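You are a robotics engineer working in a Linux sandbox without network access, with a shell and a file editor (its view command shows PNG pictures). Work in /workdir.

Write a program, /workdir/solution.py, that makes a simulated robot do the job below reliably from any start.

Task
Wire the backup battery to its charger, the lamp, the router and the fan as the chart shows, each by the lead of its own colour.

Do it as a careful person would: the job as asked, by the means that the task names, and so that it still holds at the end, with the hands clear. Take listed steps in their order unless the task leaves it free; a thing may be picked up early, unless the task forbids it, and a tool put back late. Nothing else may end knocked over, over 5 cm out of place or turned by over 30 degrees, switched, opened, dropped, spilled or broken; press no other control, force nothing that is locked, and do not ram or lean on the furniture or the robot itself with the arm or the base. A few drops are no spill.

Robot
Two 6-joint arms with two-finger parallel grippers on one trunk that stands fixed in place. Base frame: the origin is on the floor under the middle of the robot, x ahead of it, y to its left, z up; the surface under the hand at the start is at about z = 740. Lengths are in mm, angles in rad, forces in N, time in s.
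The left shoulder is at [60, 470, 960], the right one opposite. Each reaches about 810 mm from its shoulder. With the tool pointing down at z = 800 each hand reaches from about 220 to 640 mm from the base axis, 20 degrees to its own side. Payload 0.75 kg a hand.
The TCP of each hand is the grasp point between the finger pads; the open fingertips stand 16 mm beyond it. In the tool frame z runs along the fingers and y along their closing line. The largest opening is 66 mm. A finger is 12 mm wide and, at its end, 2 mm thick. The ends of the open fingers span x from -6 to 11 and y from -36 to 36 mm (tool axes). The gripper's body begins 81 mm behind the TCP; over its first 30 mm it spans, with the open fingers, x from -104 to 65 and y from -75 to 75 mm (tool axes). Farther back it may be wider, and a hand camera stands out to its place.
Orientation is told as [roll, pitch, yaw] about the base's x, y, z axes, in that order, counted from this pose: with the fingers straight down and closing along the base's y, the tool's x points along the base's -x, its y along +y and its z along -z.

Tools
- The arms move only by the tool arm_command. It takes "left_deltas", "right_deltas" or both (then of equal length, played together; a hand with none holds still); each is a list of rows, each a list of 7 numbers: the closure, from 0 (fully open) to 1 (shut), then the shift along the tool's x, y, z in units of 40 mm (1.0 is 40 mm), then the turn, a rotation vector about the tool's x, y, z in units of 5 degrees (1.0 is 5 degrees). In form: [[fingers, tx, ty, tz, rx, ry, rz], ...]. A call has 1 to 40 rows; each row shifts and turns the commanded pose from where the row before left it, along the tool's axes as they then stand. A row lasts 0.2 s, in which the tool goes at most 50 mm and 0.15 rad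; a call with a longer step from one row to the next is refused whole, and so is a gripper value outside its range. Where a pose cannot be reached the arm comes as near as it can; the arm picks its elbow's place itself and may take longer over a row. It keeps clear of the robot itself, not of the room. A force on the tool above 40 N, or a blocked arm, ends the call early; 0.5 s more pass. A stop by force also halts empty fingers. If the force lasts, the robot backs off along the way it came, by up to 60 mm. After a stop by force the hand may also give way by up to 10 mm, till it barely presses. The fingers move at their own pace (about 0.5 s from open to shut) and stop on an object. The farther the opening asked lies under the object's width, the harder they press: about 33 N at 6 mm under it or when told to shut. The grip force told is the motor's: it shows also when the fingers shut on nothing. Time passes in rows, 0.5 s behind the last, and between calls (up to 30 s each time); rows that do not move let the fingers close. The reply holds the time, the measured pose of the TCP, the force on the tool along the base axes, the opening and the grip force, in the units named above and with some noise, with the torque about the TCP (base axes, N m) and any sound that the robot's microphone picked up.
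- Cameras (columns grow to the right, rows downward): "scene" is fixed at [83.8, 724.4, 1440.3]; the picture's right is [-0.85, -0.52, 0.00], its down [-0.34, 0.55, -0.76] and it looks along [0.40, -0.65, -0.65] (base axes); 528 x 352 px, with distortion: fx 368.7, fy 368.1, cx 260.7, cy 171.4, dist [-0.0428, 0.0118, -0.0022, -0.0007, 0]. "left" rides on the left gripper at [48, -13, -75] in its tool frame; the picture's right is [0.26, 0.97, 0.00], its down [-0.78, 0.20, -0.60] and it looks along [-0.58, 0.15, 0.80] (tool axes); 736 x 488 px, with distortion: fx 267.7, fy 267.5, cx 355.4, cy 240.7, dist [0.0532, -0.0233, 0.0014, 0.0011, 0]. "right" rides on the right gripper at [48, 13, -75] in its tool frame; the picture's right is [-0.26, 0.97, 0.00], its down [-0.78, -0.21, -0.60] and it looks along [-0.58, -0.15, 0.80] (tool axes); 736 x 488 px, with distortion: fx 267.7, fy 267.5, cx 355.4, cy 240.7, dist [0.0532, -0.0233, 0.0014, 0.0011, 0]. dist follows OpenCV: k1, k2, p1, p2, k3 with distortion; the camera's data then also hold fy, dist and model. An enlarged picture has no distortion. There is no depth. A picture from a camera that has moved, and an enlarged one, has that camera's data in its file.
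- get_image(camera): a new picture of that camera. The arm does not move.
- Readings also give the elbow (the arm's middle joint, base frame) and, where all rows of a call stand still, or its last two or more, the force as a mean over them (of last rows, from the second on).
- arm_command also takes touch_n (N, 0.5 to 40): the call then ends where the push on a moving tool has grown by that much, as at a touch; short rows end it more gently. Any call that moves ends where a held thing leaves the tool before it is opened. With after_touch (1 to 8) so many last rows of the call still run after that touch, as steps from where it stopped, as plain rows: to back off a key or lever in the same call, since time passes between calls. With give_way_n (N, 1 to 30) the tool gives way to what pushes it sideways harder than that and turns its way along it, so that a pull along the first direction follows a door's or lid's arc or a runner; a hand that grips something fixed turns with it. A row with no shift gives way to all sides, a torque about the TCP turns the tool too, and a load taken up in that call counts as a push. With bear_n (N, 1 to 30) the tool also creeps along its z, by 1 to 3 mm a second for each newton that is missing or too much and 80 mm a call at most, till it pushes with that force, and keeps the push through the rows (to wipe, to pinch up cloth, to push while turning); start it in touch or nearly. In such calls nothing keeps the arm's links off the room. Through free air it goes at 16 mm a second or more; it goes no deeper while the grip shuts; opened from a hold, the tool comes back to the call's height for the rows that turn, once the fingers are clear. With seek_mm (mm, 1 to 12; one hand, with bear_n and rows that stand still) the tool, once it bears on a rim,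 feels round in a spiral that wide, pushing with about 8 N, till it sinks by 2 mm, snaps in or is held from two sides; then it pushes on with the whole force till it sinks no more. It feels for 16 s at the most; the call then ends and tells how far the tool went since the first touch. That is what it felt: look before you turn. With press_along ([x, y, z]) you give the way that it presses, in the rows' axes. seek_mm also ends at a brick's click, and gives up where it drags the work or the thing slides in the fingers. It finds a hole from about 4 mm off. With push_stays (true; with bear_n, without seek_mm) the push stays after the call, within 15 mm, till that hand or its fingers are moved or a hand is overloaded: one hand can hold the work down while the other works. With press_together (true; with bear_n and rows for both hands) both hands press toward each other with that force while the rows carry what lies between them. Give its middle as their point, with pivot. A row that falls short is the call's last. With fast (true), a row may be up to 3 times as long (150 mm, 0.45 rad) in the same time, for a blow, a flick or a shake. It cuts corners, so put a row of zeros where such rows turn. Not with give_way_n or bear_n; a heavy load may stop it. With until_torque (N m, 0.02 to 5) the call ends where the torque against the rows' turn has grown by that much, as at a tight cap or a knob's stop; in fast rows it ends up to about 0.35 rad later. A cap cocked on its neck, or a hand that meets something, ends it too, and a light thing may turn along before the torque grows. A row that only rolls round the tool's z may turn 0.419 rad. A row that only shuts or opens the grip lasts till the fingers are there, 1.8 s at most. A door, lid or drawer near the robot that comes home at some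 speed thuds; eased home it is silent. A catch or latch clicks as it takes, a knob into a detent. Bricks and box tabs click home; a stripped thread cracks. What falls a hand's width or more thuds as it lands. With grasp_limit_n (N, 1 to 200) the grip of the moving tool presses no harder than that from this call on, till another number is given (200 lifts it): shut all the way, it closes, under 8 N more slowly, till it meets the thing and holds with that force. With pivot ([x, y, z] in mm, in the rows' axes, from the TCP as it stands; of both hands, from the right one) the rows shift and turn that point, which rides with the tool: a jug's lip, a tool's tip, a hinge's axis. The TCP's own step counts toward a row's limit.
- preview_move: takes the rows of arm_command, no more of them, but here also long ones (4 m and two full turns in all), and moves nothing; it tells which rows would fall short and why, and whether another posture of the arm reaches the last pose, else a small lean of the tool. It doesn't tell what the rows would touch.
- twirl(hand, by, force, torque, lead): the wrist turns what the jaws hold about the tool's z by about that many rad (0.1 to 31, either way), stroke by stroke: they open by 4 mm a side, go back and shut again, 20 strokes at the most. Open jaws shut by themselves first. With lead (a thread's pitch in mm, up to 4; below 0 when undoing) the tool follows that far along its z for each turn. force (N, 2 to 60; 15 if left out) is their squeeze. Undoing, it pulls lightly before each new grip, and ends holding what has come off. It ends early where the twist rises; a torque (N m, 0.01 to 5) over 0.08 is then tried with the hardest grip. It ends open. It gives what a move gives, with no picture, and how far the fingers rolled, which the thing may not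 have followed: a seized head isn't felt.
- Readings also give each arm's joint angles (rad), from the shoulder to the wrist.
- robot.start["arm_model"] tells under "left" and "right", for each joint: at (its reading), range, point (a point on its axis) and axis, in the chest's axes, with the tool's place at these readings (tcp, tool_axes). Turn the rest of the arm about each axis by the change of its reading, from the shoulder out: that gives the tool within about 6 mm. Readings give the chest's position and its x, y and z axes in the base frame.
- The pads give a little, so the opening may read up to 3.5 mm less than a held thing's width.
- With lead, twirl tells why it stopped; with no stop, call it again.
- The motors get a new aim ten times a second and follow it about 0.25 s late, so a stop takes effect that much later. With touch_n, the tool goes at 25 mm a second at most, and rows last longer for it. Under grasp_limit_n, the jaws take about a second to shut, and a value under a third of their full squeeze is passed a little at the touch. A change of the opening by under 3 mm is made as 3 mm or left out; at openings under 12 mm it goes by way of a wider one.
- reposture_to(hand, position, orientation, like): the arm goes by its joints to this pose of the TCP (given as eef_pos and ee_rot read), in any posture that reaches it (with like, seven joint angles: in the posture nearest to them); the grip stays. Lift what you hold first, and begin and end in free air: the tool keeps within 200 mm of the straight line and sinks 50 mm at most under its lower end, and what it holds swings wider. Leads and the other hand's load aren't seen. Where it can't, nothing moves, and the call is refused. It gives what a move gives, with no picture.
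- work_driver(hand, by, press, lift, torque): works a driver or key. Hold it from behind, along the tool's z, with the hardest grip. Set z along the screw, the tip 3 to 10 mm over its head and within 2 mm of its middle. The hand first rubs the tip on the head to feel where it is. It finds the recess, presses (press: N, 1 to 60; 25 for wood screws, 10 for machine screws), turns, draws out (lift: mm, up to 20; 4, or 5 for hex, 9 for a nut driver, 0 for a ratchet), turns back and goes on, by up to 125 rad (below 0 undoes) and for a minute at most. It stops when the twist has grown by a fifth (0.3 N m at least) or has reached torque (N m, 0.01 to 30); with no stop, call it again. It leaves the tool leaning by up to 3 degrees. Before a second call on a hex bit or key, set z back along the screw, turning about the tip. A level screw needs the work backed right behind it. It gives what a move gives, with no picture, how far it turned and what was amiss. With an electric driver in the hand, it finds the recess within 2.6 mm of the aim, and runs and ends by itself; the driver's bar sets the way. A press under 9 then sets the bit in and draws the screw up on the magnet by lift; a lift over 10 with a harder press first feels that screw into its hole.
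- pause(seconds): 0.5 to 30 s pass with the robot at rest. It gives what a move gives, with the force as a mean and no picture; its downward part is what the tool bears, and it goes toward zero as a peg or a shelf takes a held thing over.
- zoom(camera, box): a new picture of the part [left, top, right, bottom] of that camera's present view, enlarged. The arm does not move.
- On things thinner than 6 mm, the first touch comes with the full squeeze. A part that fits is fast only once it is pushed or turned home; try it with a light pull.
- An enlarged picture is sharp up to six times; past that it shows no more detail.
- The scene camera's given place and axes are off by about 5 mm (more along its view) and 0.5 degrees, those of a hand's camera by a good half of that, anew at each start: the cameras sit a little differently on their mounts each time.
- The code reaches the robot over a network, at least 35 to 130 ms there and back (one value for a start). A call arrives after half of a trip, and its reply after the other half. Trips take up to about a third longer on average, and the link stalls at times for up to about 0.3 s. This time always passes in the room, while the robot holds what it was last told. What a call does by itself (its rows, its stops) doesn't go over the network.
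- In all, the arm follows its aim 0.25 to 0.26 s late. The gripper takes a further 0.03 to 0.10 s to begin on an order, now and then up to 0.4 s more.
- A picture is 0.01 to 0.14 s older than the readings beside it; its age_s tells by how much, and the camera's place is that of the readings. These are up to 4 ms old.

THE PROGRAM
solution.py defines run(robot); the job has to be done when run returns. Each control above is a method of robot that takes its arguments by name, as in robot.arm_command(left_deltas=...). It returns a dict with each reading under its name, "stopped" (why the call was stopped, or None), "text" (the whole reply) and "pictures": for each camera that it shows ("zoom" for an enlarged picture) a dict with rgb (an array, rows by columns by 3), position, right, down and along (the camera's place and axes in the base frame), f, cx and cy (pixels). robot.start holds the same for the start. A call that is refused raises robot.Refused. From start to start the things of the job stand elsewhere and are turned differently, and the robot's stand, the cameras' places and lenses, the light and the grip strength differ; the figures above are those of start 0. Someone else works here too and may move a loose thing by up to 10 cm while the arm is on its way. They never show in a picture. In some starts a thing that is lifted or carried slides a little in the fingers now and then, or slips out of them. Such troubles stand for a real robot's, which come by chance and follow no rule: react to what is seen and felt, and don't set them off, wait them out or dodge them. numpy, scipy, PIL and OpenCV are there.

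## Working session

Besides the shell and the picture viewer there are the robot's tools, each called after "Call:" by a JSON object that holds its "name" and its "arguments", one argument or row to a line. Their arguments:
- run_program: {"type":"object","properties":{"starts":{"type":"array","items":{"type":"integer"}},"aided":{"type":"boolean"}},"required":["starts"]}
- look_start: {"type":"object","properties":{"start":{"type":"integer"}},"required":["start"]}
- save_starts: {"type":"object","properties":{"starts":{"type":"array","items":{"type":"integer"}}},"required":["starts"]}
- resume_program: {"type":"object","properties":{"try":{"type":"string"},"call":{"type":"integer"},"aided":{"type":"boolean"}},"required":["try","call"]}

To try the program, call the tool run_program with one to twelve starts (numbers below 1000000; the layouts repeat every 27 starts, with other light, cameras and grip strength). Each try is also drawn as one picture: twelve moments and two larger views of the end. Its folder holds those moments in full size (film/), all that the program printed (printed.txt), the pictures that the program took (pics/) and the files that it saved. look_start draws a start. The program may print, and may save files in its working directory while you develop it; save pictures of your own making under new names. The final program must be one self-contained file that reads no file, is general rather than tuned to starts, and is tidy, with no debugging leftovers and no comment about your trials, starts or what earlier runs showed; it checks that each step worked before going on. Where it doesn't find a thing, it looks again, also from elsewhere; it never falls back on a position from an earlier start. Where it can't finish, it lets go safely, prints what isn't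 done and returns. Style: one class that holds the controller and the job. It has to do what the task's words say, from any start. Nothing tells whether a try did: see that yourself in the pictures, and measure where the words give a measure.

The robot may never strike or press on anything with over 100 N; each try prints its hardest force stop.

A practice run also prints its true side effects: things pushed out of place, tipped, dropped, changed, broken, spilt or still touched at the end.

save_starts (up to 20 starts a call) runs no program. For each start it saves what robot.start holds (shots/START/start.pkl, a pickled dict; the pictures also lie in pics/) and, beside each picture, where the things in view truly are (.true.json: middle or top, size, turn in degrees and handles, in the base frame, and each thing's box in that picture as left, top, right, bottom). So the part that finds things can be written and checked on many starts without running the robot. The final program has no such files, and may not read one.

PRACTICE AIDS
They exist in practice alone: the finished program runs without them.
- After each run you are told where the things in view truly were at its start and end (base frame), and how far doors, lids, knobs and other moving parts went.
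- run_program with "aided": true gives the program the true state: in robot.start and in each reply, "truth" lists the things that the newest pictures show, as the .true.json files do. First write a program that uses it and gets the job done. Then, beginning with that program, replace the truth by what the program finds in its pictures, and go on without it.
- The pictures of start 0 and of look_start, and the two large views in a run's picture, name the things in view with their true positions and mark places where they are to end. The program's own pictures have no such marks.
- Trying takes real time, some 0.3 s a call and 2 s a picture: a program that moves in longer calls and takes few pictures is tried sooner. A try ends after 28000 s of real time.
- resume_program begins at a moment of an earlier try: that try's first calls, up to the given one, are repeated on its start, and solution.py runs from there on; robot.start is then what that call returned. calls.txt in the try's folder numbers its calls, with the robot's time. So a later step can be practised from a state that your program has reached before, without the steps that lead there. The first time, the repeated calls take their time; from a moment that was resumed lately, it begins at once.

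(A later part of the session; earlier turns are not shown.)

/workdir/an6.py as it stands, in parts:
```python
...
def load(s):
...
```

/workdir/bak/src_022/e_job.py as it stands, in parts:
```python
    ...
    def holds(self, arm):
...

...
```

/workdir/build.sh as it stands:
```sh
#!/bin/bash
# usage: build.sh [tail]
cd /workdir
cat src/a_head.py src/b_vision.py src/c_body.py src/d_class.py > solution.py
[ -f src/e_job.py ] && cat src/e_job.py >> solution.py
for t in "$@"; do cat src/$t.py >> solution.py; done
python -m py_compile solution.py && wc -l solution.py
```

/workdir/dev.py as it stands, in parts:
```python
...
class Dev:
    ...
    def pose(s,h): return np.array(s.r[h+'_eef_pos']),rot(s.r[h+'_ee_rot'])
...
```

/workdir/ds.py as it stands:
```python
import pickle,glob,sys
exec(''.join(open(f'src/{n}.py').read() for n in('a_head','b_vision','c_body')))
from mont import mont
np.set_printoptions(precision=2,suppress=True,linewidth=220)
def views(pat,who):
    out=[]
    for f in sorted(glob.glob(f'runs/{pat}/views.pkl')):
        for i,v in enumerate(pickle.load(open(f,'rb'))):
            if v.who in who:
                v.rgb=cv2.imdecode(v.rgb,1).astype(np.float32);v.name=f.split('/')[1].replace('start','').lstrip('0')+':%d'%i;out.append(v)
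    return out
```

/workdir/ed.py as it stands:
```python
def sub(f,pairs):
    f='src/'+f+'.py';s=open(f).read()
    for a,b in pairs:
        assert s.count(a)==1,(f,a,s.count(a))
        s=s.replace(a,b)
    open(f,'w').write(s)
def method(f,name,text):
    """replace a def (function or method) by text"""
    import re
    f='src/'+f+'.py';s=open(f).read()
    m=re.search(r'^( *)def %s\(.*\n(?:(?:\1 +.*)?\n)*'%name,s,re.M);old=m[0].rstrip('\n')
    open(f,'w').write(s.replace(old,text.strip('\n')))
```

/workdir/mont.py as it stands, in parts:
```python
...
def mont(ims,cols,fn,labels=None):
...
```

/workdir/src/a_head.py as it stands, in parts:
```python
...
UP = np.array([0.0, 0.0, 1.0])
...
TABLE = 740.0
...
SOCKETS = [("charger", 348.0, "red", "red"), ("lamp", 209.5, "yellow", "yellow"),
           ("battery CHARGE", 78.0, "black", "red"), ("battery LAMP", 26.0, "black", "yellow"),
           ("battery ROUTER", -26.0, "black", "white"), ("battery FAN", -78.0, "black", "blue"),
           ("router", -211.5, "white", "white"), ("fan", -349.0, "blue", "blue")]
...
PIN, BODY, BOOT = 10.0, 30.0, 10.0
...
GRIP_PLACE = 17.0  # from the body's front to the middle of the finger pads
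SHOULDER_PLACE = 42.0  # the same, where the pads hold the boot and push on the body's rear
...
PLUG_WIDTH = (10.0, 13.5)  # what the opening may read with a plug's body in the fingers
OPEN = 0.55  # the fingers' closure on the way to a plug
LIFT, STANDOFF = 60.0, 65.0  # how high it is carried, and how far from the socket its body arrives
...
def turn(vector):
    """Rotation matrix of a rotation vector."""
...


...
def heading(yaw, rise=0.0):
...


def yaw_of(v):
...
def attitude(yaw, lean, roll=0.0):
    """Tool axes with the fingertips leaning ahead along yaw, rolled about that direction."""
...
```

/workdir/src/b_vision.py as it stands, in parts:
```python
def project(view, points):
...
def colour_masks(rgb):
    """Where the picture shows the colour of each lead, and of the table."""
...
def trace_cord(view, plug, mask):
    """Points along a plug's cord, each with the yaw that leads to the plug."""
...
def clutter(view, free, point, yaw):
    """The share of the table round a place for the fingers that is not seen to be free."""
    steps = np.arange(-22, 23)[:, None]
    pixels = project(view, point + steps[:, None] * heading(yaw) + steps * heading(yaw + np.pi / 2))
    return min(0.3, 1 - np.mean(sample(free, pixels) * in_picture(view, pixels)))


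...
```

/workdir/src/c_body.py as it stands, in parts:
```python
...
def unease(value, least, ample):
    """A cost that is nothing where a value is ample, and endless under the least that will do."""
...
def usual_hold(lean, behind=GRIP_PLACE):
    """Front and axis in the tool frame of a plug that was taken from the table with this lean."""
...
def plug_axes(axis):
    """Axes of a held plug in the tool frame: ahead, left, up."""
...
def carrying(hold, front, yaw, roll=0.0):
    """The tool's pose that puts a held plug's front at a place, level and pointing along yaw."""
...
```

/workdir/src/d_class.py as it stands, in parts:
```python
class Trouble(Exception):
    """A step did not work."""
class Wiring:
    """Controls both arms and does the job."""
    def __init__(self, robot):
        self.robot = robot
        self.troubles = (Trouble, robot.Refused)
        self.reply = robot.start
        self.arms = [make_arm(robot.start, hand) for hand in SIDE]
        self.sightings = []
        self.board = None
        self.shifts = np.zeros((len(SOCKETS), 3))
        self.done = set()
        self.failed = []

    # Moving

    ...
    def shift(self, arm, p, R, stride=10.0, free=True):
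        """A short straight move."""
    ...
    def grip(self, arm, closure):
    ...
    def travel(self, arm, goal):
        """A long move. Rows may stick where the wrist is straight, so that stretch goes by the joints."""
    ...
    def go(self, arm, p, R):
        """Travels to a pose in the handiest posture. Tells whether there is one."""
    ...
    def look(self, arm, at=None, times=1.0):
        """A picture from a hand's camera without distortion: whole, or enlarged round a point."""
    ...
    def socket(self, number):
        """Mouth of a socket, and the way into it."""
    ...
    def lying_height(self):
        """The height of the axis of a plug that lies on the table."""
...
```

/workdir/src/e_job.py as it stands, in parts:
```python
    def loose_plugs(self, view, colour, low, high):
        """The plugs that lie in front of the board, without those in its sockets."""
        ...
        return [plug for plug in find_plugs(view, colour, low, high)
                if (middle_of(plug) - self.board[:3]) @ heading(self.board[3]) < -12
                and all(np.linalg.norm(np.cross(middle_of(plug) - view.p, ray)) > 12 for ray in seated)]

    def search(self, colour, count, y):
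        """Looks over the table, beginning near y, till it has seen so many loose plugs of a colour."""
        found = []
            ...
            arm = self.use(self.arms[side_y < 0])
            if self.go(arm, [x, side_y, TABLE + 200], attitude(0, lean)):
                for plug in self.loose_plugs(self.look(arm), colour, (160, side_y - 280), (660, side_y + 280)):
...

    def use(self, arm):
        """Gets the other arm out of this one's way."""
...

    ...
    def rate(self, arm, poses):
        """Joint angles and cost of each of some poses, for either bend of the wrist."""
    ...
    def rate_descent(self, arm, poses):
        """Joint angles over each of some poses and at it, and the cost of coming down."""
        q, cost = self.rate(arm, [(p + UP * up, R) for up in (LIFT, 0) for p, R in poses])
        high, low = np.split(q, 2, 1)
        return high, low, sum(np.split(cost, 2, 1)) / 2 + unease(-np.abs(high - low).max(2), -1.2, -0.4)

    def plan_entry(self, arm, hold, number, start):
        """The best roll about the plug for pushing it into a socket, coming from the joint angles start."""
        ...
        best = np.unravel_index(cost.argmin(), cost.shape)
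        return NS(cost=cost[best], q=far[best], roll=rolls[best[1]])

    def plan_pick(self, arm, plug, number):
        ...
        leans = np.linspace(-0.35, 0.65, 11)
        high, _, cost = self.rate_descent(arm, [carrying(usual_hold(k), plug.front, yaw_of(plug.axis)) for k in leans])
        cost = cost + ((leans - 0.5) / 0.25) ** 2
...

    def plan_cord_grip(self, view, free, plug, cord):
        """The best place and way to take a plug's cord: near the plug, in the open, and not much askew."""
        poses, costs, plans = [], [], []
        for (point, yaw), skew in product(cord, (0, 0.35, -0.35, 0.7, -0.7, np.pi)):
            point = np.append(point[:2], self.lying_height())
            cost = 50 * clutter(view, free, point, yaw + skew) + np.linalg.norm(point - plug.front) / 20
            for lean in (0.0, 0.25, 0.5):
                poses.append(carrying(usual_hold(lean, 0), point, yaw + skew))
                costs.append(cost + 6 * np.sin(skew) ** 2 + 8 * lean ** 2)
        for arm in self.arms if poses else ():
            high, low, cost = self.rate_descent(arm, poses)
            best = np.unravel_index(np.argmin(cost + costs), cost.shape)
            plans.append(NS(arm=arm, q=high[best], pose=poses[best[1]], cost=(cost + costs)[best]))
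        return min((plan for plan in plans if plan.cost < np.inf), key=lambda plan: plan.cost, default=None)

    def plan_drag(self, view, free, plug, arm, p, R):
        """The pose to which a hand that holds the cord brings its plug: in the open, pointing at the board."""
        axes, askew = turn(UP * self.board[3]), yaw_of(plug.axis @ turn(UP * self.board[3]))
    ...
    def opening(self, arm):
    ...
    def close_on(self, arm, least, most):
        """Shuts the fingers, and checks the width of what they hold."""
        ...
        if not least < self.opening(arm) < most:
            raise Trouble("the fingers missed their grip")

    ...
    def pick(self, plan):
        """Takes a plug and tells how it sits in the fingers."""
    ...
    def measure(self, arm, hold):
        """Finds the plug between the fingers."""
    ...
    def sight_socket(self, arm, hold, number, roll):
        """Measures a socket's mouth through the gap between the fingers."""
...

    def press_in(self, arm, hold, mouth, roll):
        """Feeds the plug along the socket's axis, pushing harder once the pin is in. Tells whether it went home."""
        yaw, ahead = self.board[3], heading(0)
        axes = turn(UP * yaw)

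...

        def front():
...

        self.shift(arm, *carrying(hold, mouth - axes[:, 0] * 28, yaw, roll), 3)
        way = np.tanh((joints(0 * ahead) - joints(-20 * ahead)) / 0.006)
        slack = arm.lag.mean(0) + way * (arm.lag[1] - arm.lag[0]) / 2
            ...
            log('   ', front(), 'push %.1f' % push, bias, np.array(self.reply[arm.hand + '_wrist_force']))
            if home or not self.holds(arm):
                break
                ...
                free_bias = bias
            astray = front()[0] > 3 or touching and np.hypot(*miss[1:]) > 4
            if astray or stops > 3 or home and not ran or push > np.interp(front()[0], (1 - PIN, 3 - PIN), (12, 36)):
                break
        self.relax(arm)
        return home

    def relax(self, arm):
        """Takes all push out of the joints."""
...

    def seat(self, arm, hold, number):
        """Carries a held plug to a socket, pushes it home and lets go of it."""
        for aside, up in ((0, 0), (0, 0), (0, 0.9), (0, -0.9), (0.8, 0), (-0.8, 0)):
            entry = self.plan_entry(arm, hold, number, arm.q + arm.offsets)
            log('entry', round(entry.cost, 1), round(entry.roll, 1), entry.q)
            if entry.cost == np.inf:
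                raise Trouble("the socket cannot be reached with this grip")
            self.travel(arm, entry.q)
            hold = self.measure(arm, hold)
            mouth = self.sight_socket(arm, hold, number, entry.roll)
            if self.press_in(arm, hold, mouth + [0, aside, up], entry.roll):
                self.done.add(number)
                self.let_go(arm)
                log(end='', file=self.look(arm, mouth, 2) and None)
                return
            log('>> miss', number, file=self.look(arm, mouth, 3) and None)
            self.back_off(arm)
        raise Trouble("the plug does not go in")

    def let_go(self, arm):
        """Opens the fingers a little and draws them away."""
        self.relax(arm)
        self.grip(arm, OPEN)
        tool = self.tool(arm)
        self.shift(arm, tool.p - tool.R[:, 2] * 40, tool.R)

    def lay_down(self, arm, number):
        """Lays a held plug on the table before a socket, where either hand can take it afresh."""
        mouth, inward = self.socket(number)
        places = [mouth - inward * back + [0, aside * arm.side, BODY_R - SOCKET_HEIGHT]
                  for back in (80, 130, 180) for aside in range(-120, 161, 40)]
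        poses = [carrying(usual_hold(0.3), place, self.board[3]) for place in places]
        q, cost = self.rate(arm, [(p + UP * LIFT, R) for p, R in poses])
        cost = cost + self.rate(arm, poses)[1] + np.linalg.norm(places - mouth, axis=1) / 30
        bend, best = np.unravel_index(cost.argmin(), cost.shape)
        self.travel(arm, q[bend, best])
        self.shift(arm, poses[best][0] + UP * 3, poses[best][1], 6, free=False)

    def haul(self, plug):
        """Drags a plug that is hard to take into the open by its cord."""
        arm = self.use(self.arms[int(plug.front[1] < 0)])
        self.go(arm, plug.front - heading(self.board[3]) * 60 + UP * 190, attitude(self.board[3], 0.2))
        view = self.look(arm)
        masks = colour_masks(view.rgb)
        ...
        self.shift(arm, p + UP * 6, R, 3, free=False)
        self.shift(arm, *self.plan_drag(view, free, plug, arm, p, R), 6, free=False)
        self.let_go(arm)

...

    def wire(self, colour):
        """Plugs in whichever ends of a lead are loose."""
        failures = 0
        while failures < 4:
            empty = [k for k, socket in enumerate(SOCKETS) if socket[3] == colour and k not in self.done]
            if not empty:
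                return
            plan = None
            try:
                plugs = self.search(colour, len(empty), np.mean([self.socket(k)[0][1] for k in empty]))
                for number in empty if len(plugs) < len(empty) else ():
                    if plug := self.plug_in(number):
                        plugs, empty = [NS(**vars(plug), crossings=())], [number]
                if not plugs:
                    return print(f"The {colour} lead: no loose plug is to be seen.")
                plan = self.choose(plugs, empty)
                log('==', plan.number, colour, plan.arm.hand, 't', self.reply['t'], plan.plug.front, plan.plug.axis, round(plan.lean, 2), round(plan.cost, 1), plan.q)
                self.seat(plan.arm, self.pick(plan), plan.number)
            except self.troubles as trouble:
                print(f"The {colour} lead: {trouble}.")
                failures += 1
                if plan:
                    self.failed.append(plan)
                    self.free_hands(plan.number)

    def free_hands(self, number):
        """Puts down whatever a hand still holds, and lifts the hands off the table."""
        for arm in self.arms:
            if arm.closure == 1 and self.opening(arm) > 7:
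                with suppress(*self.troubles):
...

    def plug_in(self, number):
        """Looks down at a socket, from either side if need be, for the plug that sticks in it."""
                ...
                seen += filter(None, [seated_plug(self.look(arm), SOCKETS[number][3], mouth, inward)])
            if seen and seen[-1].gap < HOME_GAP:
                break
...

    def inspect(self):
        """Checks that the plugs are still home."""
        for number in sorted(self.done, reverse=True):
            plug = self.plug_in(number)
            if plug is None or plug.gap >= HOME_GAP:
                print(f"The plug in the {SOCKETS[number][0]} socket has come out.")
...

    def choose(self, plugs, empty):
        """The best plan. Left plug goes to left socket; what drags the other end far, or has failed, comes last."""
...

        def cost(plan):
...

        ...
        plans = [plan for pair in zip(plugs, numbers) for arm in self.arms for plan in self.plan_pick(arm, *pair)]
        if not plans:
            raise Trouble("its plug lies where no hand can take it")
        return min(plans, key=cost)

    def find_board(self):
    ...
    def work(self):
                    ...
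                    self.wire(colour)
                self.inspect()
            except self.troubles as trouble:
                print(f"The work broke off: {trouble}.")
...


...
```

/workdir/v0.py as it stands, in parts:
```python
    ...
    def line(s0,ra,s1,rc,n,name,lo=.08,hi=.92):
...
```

```bash
cd /workdir && python - <<'E'
from ed import *
sub('e_job',[
('''    def press_in(self, arm, hold, mouth, roll):
        """Feeds the plug along the socket's axis, pushing harder once the pin is in. Tells whether it went home."""
        yaw, ahead = self.board[3], heading(0)
''','''    def press_in(self, arm, hold, mouth, roll, on_rim=RIM_PUSH, overrun=3):
        """Feeds the plug along the socket's axis, pushing harder once the pin is in, till it snaps home."""
        yaw, ahead, width = self.board[3], heading(0), self.opening(arm)
'''),
('''        self.shift(arm, *carrying(hold, mouth - axes[:, 0] * 28, yaw, roll), 3)
''',''),
('if home or not self.holds(arm):','if home or self.opening(arm) < width - 1.5:'),
('''            astray = front()[0] > 3 or touching and np.hypot(*miss[1:]) > 4
            if astray or stops > 3 or home and not ran or push > np.interp(front()[0], (1 - PIN, 3 - PIN), (12, 36)):
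                break
        self.relax(arm)
        return home
''','''            astray = front()[0] > overrun or touching and np.hypot(*miss[1:]) > 4
            limit = np.interp(front()[0], (1 - PIN, 3 - PIN), (on_rim, FULL_PUSH))
            if astray or stops > 3 or home and not ran or push > limit:
                break
        outcome = NS(home=home, inside=front()[0] > 4 - PIN, firm=stops > 3 or push > FULL_PUSH)
        self.relax(arm)
        return outcome
'''),
('self.opening(arm) > 7','self.opening(arm) > 1.5'),
('''            raise Trouble("the fingers missed their grip")''','''            self.let_go(arm)
            raise Trouble("the fingers missed their grip")'''),
('seen[-1].gap < HOME_GAP:','seen[-1].gap < HOME_GAP[0]:'),
('heading(self.board[3]) < -12','heading(self.board[3]) < -5'),
('''            if self.go(arm, [x, side_y, TABLE + 200], attitude(0, lean)):''','''            if self.go(arm, self.elsewhere() + [x, side_y, TABLE + 200], attitude(0, lean)):'''),
('''    def use(self''','''    def elsewhere(self):
        """A shift of the viewpoint that changes with each setback."""
        return np.array([0, (0, 45, -45)[self.setbacks % 3], 0])

    def use(self'''),
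('''        self.go(arm, plug.front - heading(self.board[3]) * 60 + UP * 190, attitude(self.board[3], 0.2))
''','''        self.go(arm, plug.front + self.elsewhere() + [-60, 0, 190], attitude(self.board[3], 0.2))
'''),
])
sub('d_class',[('        self.failed = []\n','        self.failed = []\n        self.setbacks = 0\n')])
sub('a_head',[('OPEN = 0.55','RIM_PUSH, FULL_PUSH = 12.0, 36.0  # the hardest push before the pin is in the hole, and after\nOPEN = 0.55')])
method('e_job','seat','''    def seat(self, arm, hold, number):
        """Carries a held plug to a socket, pushes it home and lets go of it."""
        inward = heading(self.board[3])
        for aside, up in ((0, 0), (0, 0), (0, 0.9), (0, -0.9), (0.8, 0), (-0.8, 0)):
            entry = self.plan_entry(arm, hold, number, arm.q + arm.offsets)
            log('entry', round(entry.cost, 1), round(entry.roll, 1), entry.q)
            if entry.cost == np.inf:
                raise Trouble("the socket cannot be reached with this grip")
            self.travel(arm, entry.q)
            hold = self.measure(arm, hold)
            mouth = self.sight_socket(arm, hold, number, entry.roll) + [0, aside, up]
            self.shift(arm, *carrying(hold, mouth - inward * 28, self.board[3], entry.roll), 3)
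            outcome = self.press_in(arm, hold, mouth, entry.roll)
            if outcome.home:
                self.done.add(number)
                return self.let_go(arm)
            log('>> miss', number, outcome, file=self.look(arm, mouth, 3) and None)
            if outcome.inside:
                self.let_go(arm)
                return self.secure(number)
            tool = self.tool(arm)
            self.shift(arm, tool.p - inward * 30, tool.R, 3, free=False)
        raise Trouble("the plug does not go in")

    def push_home(self, number, gap):
        """Takes a plug that sticks in a socket by its boot and pushes on its body's rear, where it cannot slide."""
        mouth, inward = self.socket(number)
        entry = min((self.plan_entry(arm, usual_hold(lean, SHOULDER_PLACE), number, arm.q + arm.offsets)
                     for arm in self.arms for lean in (0.35, 0.55)), key=lambda entry: entry.cost)
        if entry.cost == np.inf:
            raise Trouble("the socket cannot be reached")
        arm = self.use(entry.arm)
        arm.closure = OPEN
        self.travel(arm, entry.q)
        p, R = carrying(entry.hold, mouth - inward * (gap + 2), self.board[3], entry.roll)
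        self.shift(arm, p + R @ plug_axes(entry.hold.axis)[:, 2] * 22, R)
        self.shift(arm, p, R, 3)
        self.close_on(arm, 1, PLUG_WIDTH[1])
        self.relax(arm)
        tool = self.tool(arm)
        outcome = self.press_in(arm, entry.hold, tool.p + tool.R @ entry.hold.front + inward * (gap + 2), entry.roll,
                                FULL_PUSH, 7)
        log('>> pushed', number, outcome, file=self.look(arm, mouth - inward * 30, 3) and None)
        if outcome.home or outcome.firm and gap < HOME_GAP[1]:
            self.done.add(number)
        self.let_go(arm)
''')
sub('e_job',[('return NS(cost=cost[best], q=far[best], roll=rolls[best[1]])','return NS(arm=arm, hold=hold, cost=cost[best], q=far[best], roll=rolls[best[1]])')])
method('e_job','wire','''    def wire(self, colour):
        """Plugs in whichever ends of a lead are loose."""
        for _ in range(8):
            empty = [k for k, socket in enumerate(SOCKETS) if socket[3] == colour and k not in self.done]
            if not empty:
                return
            plan = None
            try:
                plugs = self.search(colour, len(empty), np.mean([self.socket(k)[0][1] for k in empty]))
                if len(plugs) < len(empty) and any(map(self.secure, empty)):
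                    continue
                if not plugs:
                    self.setbacks += 1
                    return print(f"The {colour} lead: no loose plug is to be seen.")
                plan = self.choose(plugs, empty)
                if plan.arm:
                    log('==', plan.number, colour, plan.arm.hand, 't', self.reply['t'], plan.plug.front, plan.plug.axis, round(plan.lean, 2), round(plan.cost, 1), plan.q)
                    self.seat(plan.arm, self.pick(plan), plan.number)
                else:
                    self.failed = [other for other in self.failed if other.number != plan.number]
                    self.haul(plan.plug)
            except self.troubles as trouble:
                print(f"The {colour} lead: {trouble}.")
                self.setbacks += 1
                if plan:
                    self.failed.append(plan)
                    self.free_hands(plan.number)
''')
method('e_job','inspect','''    def secure(self, number):
        """Looks at a socket and pushes its plug home if there is any doubt. Tells whether it is home."""
        plug = self.plug_in(number)
        if plug is None or plug.gap > HOME_GAP[0]:
            self.done.discard(number)
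        if plug and number not in self.done:
            self.push_home(number, plug.gap)
        return number in self.done
''')
sub('e_job',[('''                self.inspect()
''','''                for number in sorted(self.done, reverse=True):
                    self.secure(number)
'''),
('''        if not plans:
            raise Trouble("its plug lies where no hand can take it")
        return min(plans, key=cost)
''','''        hauls = [NS(arm=None, plug=plug, number=number, lean=0, cost=45 - 14 * sum(p.number == number for p in self.failed))
                 for plug, number in zip(plugs, numbers)]
        return min(plans + hauls, key=cost)
'''),
])
E
cat > src/t5.py <<'E'


# ---- experiment: stop the first presses early
_pi=Wiring.press_in
def press_in(self,arm,hold,mouth,roll,*a):
    if a: return _pi(self,arm,hold,mouth,roll,*a)
    return _pi(self,arm,hold,mouth,roll,12,-5.5)
Wiring.press_in=press_in
HOME_GAP=(1.6,4.5)
E
./build.sh dev
cat > hv.py <<'E'
from ds import *
exec(open('src/d_class.py').read()+open('src/e_job.py').read())
log=print
ims=[]
for s,i,c in [(14,52,'blue'),(14,61,'blue'),(20,62,'blue'),(13,45,'yellow'),(13,37,'yellow'),(20,55,'blue')]:
    v=[v for v in views('022_start%d'%s,['search']) if v.name.endswith(':%d'%i)][0]
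    st=pickle.load(open('shots/%d/start.pkl'%s,'rb'))
    W=Wiring(NS(start=st,Refused=KeyError))
    W.board=np.r_[(v.sockets[3][0]+v.sockets[4][0])/2,yaw_of(v.sockets[0][1])];W.done=v.done
    P=W.loose_plugs(v,c,(160,v.tool.p[1]-280),(660,v.tool.p[1]+280));plug=max(P,key=lambda p:p.front[0])
    masks=colour_masks(v.rgb);free = cv2.morphologyEx(np.uint8(masks["table"] | masks[plug.colour]), cv2.MORPH_CLOSE, None)
    cord=list(trace_cord(v,plug,masks[c]))
    import time;t=time.time();plan=W.plan_cord_grip(v,free,plug,cord);plan.arm.q=plan.q
    p,R=W.plan_drag(v,free,plug,plan.arm,*plan.pose);print(s,plan.arm.hand,plan.cost,plan.pose[0],plan.pose[1][:,2],p,time.time()-t)
    im=(v.rgb*(0.6+0.6*free[...,None])).clip(0,255).astype(np.uint8)
    I=lambda x:tuple(int(a) for a in project(v,x))
    for q,y in cord: cv2.circle(im,I(q),1,(0,255,0),-1)
    for (a,A),col in ((plan.pose,(255,0,255)),((p-UP*8,R),(255,128,0))):
        for sg in(1,-1): cv2.line(im,I(a+A@[-6,15*sg,16]),I(a+A@[11,15*sg,16]),col,2)
    f=p-UP*8+R@plan.pose[1].T@(plug.front-plan.pose[0]);cv2.line(im,I(f),I(f-30*R@plan.pose[1].T@plug.axis),(255,128,0),3)
    ims.append(im[::-1,::-1])
mont(ims,2,'tmp/a.png',['']*len(ims))
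E
python hv.py
```

```text
1291 solution.py
14 right 4.208431095648808 [ 456.06 -278.5   757.92] [ 0.16 -0.18 -0.97] [ 375.14 -268.9   765.92] 0.5371303558349609
14 right 6.070869672961941 [ 472.59 -278.69  759.01] [ 0.34 -0.33 -0.88] [ 382.19 -417.52  767.01] 0.43021273612976074
20 left 5.262237617655199 [439.82 108.96 756.16] [ 0.  0. -1.] [369.3  141.6  764.16] 0.756695032119751
13 left 7.87022267660278 [487.87  84.47 757.93] [ 0.25  0.03 -0.97] [413.53 193.91 765.93] 0.30482983589172363
13 left 9.793574856022602 [486.2   85.31 757.93] [ 0.25  0.03 -0.97] [413.5  193.74 765.93] 0.3381962776184082
20 left 6.332255748537105 [447.49 130.07 758.38] [ 0.16 -0.19 -0.97] [372.2  111.13 766.38] 0.6737325191497803
```

View /workdir/tmp/a.png

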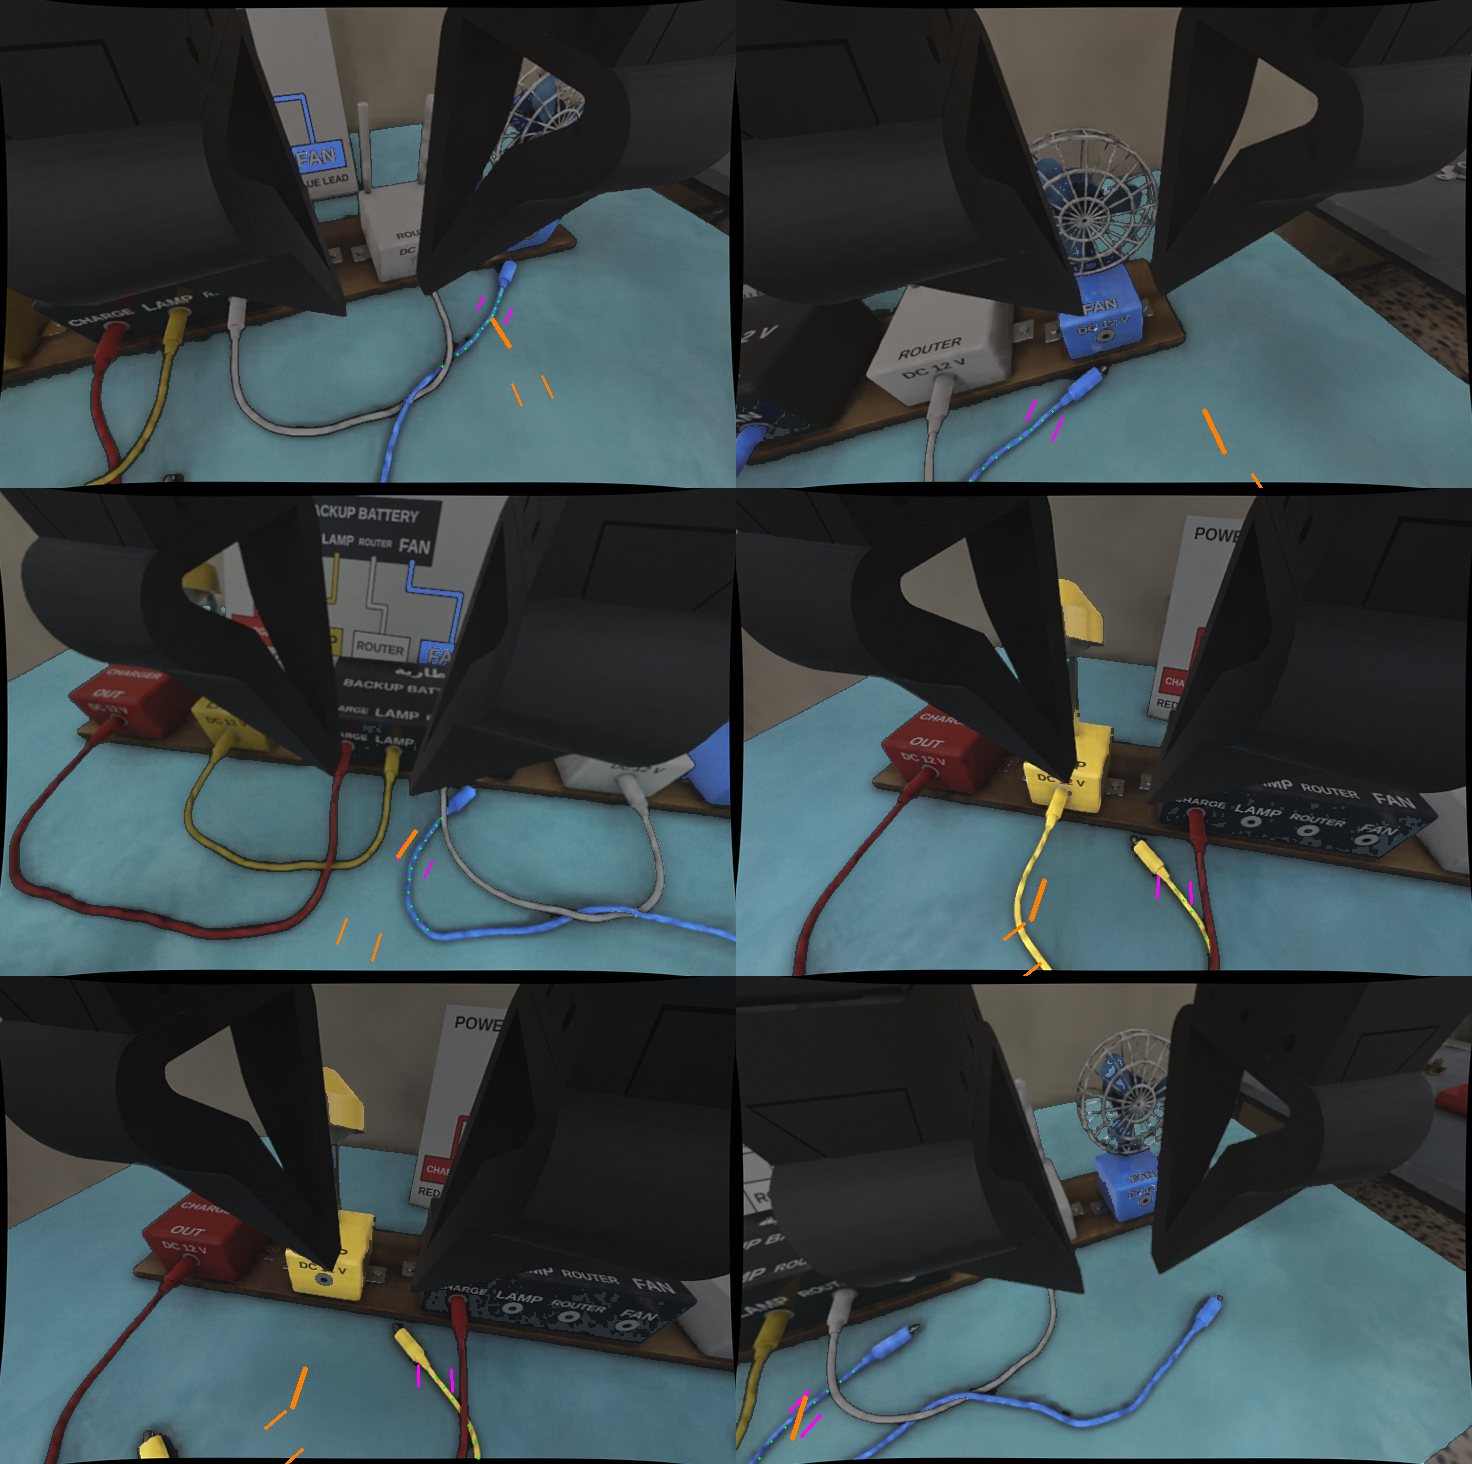

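```bash
cd /workdir && python - <<'E'
from ed import *
method('e_job','plan_cord_grip','''    def plan_cord_grip(self, view, free, plug, cord):
        """The best place and way to take a plug's cord: near the plug, in the open, and not much askew."""
        grips = []
        for (point, yaw), skew in product(cord, (0, 0.35, -0.35, 0.7, -0.7, np.pi)):
            point = np.append(point[:2], self.lying_height())
            swing = turn(UP * np.sin(skew))  # the fingers straighten the cord as they shut
            cost = 60 * clutter(view, free, point, yaw + skew) + np.linalg.norm(point - plug.front) / 20
            grips += [NS(pose=carrying(usual_hold(lean, 0), point, yaw + skew), axis=swing @ plug.axis,
                         front=point + swing @ (plug.front - point), cost=cost + 6 * np.sin(skew) ** 2 + 8 * lean ** 2)
                      for lean in (0.0, 0.25, 0.5)]
        if grips:
            q, cost = map(np.array, zip(*(self.rate_descent(arm, [grip.pose for grip in grips]) for arm in self.arms)))
            best = np.unravel_index(np.argmin(cost + [grip.cost for grip in grips]), cost.shape)
            if cost[best] < np.inf:
                return NS(**vars(grips[best[2]]), arm=self.arms[best[0]], q=q[best])
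        raise Trouble("its plug lies where no hand can take it")
''')
method('e_job','plan_drag','''    def plan_drag(self, view, free, grip):
        """The pose to which a hand that holds a cord brings its plug: in the open, pointing at the board."""
        (p, R), axes = grip.pose, turn(UP * self.board[3])
        along, askew = (grip.front - self.board[:3]) @ axes[:, 1], yaw_of(grip.axis @ axes)
        poses, costs = [], []
        for back, aside, share in product((70, 100, 130), range(-80, 81, 20), (1, 0.6, 0.3)):
            front = self.board[:3] + axes @ [-back, along + aside, grip.front[2] - self.board[2]]
            swing = turn(-UP * askew * share)
            hand = front + swing @ (p - grip.front)
            poses.append((hand + UP * 8, swing @ R))
            costs.append(np.linalg.norm(hand - p) / 40 + 6 * abs(askew) * (1 - share)
                         + 40 * clutter(view, free, front - swing @ grip.axis * GRIP_PLACE, self.board[3])
                         + 20 * clutter(view, free, np.append(hand[:2], front[2]), self.board[3]))
        q, cost = self.rate(grip.arm, poses)
        cost = np.min(cost + costs + unease(-np.abs(q - grip.arm.q).max(2), -2.5, -1), axis=0)
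        return poses[cost.argmin()] if cost.min() < np.inf else (p + UP * 8, R)
''')
sub('e_job',[('''        """Joint angles over each of some poses and at it, and the cost of coming down."""''','''        """Joint angles over each of some poses, and the cost of coming down from there."""'''),
('return high, low, sum(','return high, sum('),('high, _, cost =','high, cost ='),
('self.plan_drag(view, free, plug, arm, p, R)','self.plan_drag(view, free, plan)'),
('np.uint8(masks["table"] | masks[plug.colour])','np.float32(masks["table"] + masks[plug.colour] / 2)')])
sub('b_vision',[('''    steps = np.arange(-22, 23)[:, None]
''','''    steps = np.arange(-26, 27)[:, None]
'''),('min(0.3, 1 -','min(0.2, 1 -')])
E
./build.sh dev
```

```text
1294 solution.py
```

Call:
{"name": "run_program", "arguments": {
  "starts": [13,14,20,21,23,24]
}}

```text
start 13: the program ran to its end; ended at 878 s after 544 calls; force stops 0; side effects: none; picture: runs/023_start13/film.png
truly, at the start (base frame, mm): red lead middle [292.0, 230.0, 743.0]; red plug middle [397.0, 392.0, 746.0], turned -86.0 degrees; red plug middle [418.0, 83.0, 747.0], turned -86.0 degrees; yellow lead middle [365.0, 141.0, 743.0]; yellow plug middle [374.0, 267.0, 746.0], turned -53.0 degrees; yellow plug middle [488.0, 115.0, 746.0], turned -53.0 degrees; white lead middle [413.0, -268.0, 744.0]; white plug middle [503.0, -359.0, 746.0], turned -89.0 degrees; white plug middle [489.0, -169.0, 746.0], turned -87.0 degrees; blue lead middle [302.0, -179.0, 741.0]; blue plug middle [477.0, -260.0, 746.0], turned -63.0 degrees; blue plug middle [330.0, 11.0, 746.0], turned -62.0 degrees
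truly, at the end (base frame, mm): red lead middle [396.0, 196.0, 755.0]; red plug middle [499.0, 345.0, 782.0], turned -84.0 degrees; red plug middle [529.0, 74.0, 781.0], turned -82.0 degrees; yellow lead middle [444.0, 107.0, 778.0]; yellow plug middle [515.0, 206.0, 782.0], turned -82.0 degrees; yellow plug middle [535.0, 23.0, 782.0], turned -84.0 degrees; white lead middle [471.0, -129.0, 765.0]; white plug middle [562.0, -213.0, 781.0], turned -83.0 degrees; white plug middle [541.0, -28.0, 782.0], turned -84.0 degrees; blue lead middle [441.0, -223.0, 755.0]; blue plug middle [578.0, -351.0, 782.0], turned -83.0 degrees; blue plug middle [547.0, -80.0, 782.0], turned -84.0 degrees
The red lead: the fingers missed their grip.
The red lead: the fingers missed their grip.
The red lead: the fingers missed their grip.
All four leads are plugged in.

start 14: the program ran to its end; ended at 1409 s after 878 calls; force stops 12, the hardest at 42 N; side effects: none; picture: runs/023_start14/film.png
truly, at the start (base frame, mm): red lead middle [347.0, 218.0, 743.0]; red plug middle [471.0, 362.0, 746.0], turned -92.0 degrees; red plug middle [451.0, 58.0, 746.0], turned -94.0 degrees; yellow lead middle [348.0, 224.0, 744.0]; yellow plug middle [451.0, 288.0, 746.0], turned -108.0 degrees; yellow plug middle [405.0, 106.0, 746.0], turned -112.0 degrees; white lead middle [306.0, -191.0, 743.0]; white plug middle [360.0, -304.0, 746.0], turned -106.0 degrees; white plug middle [411.0, -121.0, 746.0], turned -106.0 degrees; blue lead middle [287.0, -152.0, 743.0]; blue plug middle [452.0, -275.0, 746.0], turned -75.0 degrees; blue plug middle [372.0, 24.0, 746.0], turned -75.0 degrees
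truly, at the end (base frame, mm): red lead middle [405.0, 201.0, 756.0]; red plug middle [501.0, 352.0, 782.0], turned -90.0 degrees; red plug middle [502.0, 80.0, 782.0], turned -89.0 degrees; yellow lead middle [422.0, 124.0, 763.0]; yellow plug middle [502.0, 212.0, 782.0], turned -90.0 degrees; yellow plug middle [503.0, 28.0, 782.0], turned -90.0 degrees; white lead middle [440.0, -152.0, 773.0]; white plug middle [503.0, -210.0, 782.0], turned -89.0 degrees; white plug middle [502.0, -25.0, 782.0], turned -86.0 degrees; blue lead middle [347.0, -155.0, 760.0]; blue plug middle [433.0, -213.0, 751.0], turned -27.0 degrees; blue plug middle [503.0, -76.0, 782.0], turned -90.0 degrees
he blue lead: stopped in row 3 (right hand): the force on the tool passed its limit at 40 N (the readings are
   >> t=597 stopped in row 4 (right hand): the force on the tool passed its limit at 42 N (the readings are fr
The blue lead: stopped in row 4 (right hand): the force on the tool passed its limit at 42 N (the readings are
   >> t=598 stopped in row 4 (right hand): the force on the tool passed its limit at 41 N (the readings are fr
The blue lead: stopped in row 4 (right hand): the force on the tool passed its limit at 41 N (the readings are
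   >> t=600 stopped in row 4 (right hand): the force on the tool passed its limit at 40 N (the readings are fr
The blue lead: stopped in row 4 (right hand): the force on the tool passed its limit at 40 N (the readings are
   >> t=601 stopped in row 4 (right hand): the force on the tool passed its limit at 42 N (the readings are fr
The blue lead: stopped in row 4 (right hand): the force on the tool passed its limit at 42 N (the readings are
The blue lead: the fingers missed their grip.
The blue lead: its plug lies where no hand can take it.
The blue lead: the fingers missed their grip.
The blue lead: the fingers missed their grip.
The blue lead: the fingers missed their grip.
The blue lead: the fingers missed their grip.
The blue lead: the fingers missed their grip.
The blue lead: the fingers missed their grip.
   >> t=993 stopped in row 3 (right hand): the force on the tool passed its limit at 40 N (the readings are fr
>> pushed 6 namespace(home=False, inside=np.True_, firm=np.False_)
   >> t=1097 stopped in row 2 (right hand): the force on the tool passed its limit at 40 N (the readings are f
   >> t=1098 stopped in row 2 (right hand): the force on the tool passed its limit at 40 N (the readings are f
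>> pushed 6 namespace(home=False, inside=np.True_, firm=np.True_)
The blue lead: the fingers missed their grip.
The blue lead: its plug lies where no hand can take it.
The blue lead: its plug lies where no hand can take it.
The blue lead: the fingers missed their grip.
   >> t=1322 stopped in row 7 (right hand): the force on the tool passed its limit at 40 N (the readings are f
The blue lead: stopped in row 7 (right hand): the force on the tool passed its limit at 40 N (the readings are
   >> t=1324 stopped in row 7 (right hand): the force on the tool passed its limit at 40 N (the readings are f
The blue lead: the plug is not where it was seen.
The blue lead: the plug is not where it was seen.
Not plugged in: fan.

start 20: the program ran to its end; ended at 717 s after 441 calls; force stops 0; side effects: none; picture: runs/023_start20/film.png
truly, at the start (base frame, mm): red lead middle [272.0, 326.0, 743.0]; red plug middle [354.0, 501.0, 746.0], turned -78.0 degrees; red plug middle [416.0, 198.0, 747.0], turned -79.0 degrees; yellow lead middle [367.0, 228.0, 743.0]; yellow plug middle [460.0, 312.0, 746.0], turned -97.0 degrees; yellow plug middle [438.0, 124.0, 746.0], turned -97.0 degrees; white lead middle [345.0, -105.0, 744.0]; white plug middle [446.0, -174.0, 746.0], turned -74.0 degrees; white plug middle [408.0, -6.0, 747.0], turned -85.0 degrees; blue lead middle [341.0, -77.0, 743.0]; blue plug middle [432.0, -252.0, 746.0], turned -106.0 degrees; blue plug middle [480.0, 53.0, 746.0], turned -98.0 degrees
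truly, at the end (base frame, mm): red lead middle [375.0, 317.0, 756.0]; red plug middle [476.0, 467.0, 782.0], turned -83.0 degrees; red plug middle [509.0, 197.0, 782.0], turned -83.0 degrees; yellow lead middle [423.0, 227.0, 765.0]; yellow plug middle [493.0, 328.0, 782.0], turned -82.0 degrees; yellow plug middle [515.0, 145.0, 782.0], turned -83.0 degrees; white lead middle [452.0, -14.0, 763.0]; white plug middle [543.0, -91.0, 781.0], turned -82.0 degrees; white plug middle [521.0, 94.0, 782.0], turned -83.0 degrees; blue lead middle [442.0, -73.0, 759.0]; blue plug middle [560.0, -228.0, 782.0], turned -84.0 degrees; blue plug middle [527.0, 42.0, 782.0], turned -83.0 degrees
All four leads are plugged in.

start 21: the program ran to its end; ended at 750 s after 489 calls; force stops 1, the hardest at 40 N; side effects: none; picture: runs/023_start21/film.png
truly, at the start (base frame, mm): red lead middle [242.0, 109.0, 742.0]; red plug middle [365.0, 258.0, 746.0], turned -93.0 degrees; red plug middle [348.0, -52.0, 746.0], turned -93.0 degrees; yellow lead middle [304.0, 158.0, 743.0]; yellow plug middle [426.0, 192.0, 746.0], turned -124.0 degrees; yellow plug middle [320.0, 33.0, 746.0], turned -124.0 degrees; white lead middle [297.0, -253.0, 744.0]; white plug middle [390.0, -339.0, 746.0], turned -86.0 degrees; white plug middle [371.0, -164.0, 747.0], turned -95.0 degrees; blue lead middle [324.0, -256.0, 743.0]; blue plug middle [429.0, -416.0, 746.0], turned -95.0 degrees; blue plug middle [448.0, -108.0, 746.0], turned -93.0 degrees; wiring chart middle [785.0, -98.0, 873.0], turned -96.0 degrees
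truly, at the end (base frame, mm): red lead middle [398.0, 204.0, 760.0]; red plug middle [499.0, 338.0, 782.0], turned -92.0 degrees; red plug middle [489.0, 66.0, 782.0], turned -92.0 degrees; yellow lead middle [409.0, 111.0, 766.0]; yellow plug middle [494.0, 198.0, 782.0], turned -92.0 degrees; yellow plug middle [487.0, 14.0, 781.0], turned -92.0 degrees; white lead middle [402.0, -132.0, 757.0]; white plug middle [478.0, -224.0, 781.0], turned -93.0 degrees; white plug middle [482.0, -38.0, 781.0], turned -92.0 degrees; blue lead middle [385.0, -205.0, 757.0]; blue plug middle [473.0, -362.0, 782.0], turned -92.0 degrees; blue plug middle [483.0, -90.0, 782.0], turned -92.0 degrees
   >> t=577 stopped in row 11 (right hand): the force on the tool passed its limit at 40 N (the readings are f
The blue lead: stopped in row 11 (right hand): the force on the tool passed its limit at 40 N (the readings ar
All four leads are plugged in.

start 23: the program ran to its end; ended at 941 s after 569 calls; force stops 6, the hardest at 53 N; side effects: none; picture: runs/023_start23/film.png
truly, at the start (base frame, mm): red lead middle [329.0, 109.0, 744.0]; red plug middle [476.0, 219.0, 746.0], turned -110.0 degrees; red plug middle [400.0, -80.0, 747.0], turned -113.0 degrees; yellow lead middle [392.0, 216.0, 743.0]; yellow plug middle [501.0, 281.0, 746.0], turned -108.0 degrees; yellow plug middle [442.0, 100.0, 746.0], turned -108.0 degrees; white lead middle [368.0, -245.0, 744.0]; white plug middle [413.0, -362.0, 746.0], turned -110.0 degrees; white plug middle [478.0, -183.0, 746.0], turned -109.0 degrees; blue lead middle [361.0, -170.0, 742.0]; blue plug middle [479.0, -325.0, 746.0], turned -93.0 degrees; blue plug middle [476.0, -15.0, 746.0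], turned -90.0 degrees
truly, at the end (base frame, mm): red lead middle [440.0, 98.0, 762.0]; red plug middle [534.0, 288.0, 782.0], turned -89.0 degrees; red plug middle [527.0, 16.0, 782.0], turned -90.0 degrees; yellow lead middle [458.0, 28.0, 782.0]; yellow plug middle [530.0, 149.0, 782.0], turned -95.0 degrees; yellow plug middle [525.0, -37.0, 782.0], turned -88.0 degrees; white lead middle [441.0, -179.0, 766.0]; white plug middle [521.0, -274.0, 782.0], turned -91.0 degrees; white plug middle [525.0, -88.0, 781.0], turned -91.0 degrees; blue lead middle [400.0, -275.0, 757.0]; blue plug middle [517.0, -412.0, 782.0], turned -92.0 degrees; blue plug middle [524.0, -139.0, 783.0], turned -92.0 degrees
   >> t=287 stopped in row 4 (left hand): the force on the tool passed its limit at 40 N (the readings are fro
>> miss 4 namespace(home=False, inside=np.False_, firm=np.False_)
   >> t=706 heard: thud
   >> t=706 stopped in row 7 (right hand): the force on the tool passed its limit at 40 N (the readings are fr
The blue lead: stopped in row 7 (right hand): the force on the tool passed its limit at 40 N (the readings are
   >> t=708 stopped in row 7 (right hand): the force on the tool passed its limit at 53 N (the readings are fr
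   >> t=745 stopped in row 14 (right hand): the force on the tool passed its limit at 40 N (the readings are f
The blue lead: stopped in row 14 (right hand): the force on the tool passed its limit at 40 N (the readings ar
   >> t=746 stopped in row 6 (right hand): the force on the tool passed its limit at 40 N (the readings are fr
   >> t=763 stopped in row 9 (right hand): the force on the tool passed its limit at 40 N (the readings are fr
The blue lead: stopped in row 9 (right hand): the force on the tool passed its limit at 40 N (the readings are
The blue lead: the arm did not follow.
All four leads are plugged in.

start 24: the program ran to its end; ended at 934 s after 601 calls; force stops 5, the hardest at 40 N; side effects: none; picture: runs/023_start24/film.png
truly, at the start (base frame, mm): red lead middle [259.0, 172.0, 742.0]; red plug middle [328.0, 352.0, 746.0], turned -74.0 degrees; red plug middle [412.0, 54.0, 746.0], turned -74.0 degrees; yellow lead middle [314.0, 250.0, 743.0]; yellow plug middle [419.0, 319.0, 746.0], turned -105.0 degrees; yellow plug middle [368.0, 136.0, 746.0], turned -105.0 degrees; white lead middle [267.0, -170.0, 743.0]; white plug middle [320.0, -288.0, 746.0], turned -111.0 degrees; white plug middle [368.0, -115.0, 746.0], turned -116.0 degrees; blue lead middle [262.0, -181.0, 742.0]; blue plug middle [330.0, -366.0, 746.0], turned -112.0 degrees; blue plug middle [416.0, -69.0, 746.0], turned -103.0 degrees
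truly, at the end (base frame, mm): red lead middle [384.0, 226.0, 754.0]; red plug middle [516.0, 349.0, 781.0], turned -96.0 degrees; red plug middle [486.0, 78.0, 782.0], turned -96.0 degrees; yellow lead middle [408.0, 126.0, 768.0]; yellow plug middle [501.0, 209.0, 781.0], turned -97.0 degrees; yellow plug middle [481.0, 27.0, 782.0], turned -96.0 degrees; white lead middle [383.0, -108.0, 768.0]; white plug middle [454.0, -210.0, 782.0], turned -96.0 degrees; white plug middle [475.0, -25.0, 782.0], turned -96.0 degrees; blue lead middle [335.0, -195.0, 754.0]; blue plug middle [439.0, -347.0, 782.0], turned -96.0 degrees; blue plug middle [469.0, -77.0, 782.0], turned -96.0 degrees
The white lead: no loose plug is to be seen.
   >> t=797 stopped in row 3 (left hand): the force on the tool passed its limit at 40 N (the readings are fro
   >> t=798 stopped in row 2 (left hand): the force on the tool passed its limit at 40 N (the readings are fro
>> pushed 0 namespace(home=False, inside=np.True_, firm=np.True_)
The white lead: no loose plug is to be seen.
   >> t=920 stopped in row 3 (left hand): the force on the tool passed its limit at 40 N (the readings are fro
   >> t=921 stopped in row 2 (left hand): the force on the tool passed its limit at 40 N (the readings are fro
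   >> t=923 stopped in row 2 (left hand): the force on the tool passed its limit at 40 N (the readings are fro
>> pushed 0 namespace(home=False, inside=np.True_, firm=np.True_)
Not plugged in: battery ROUTER.
```

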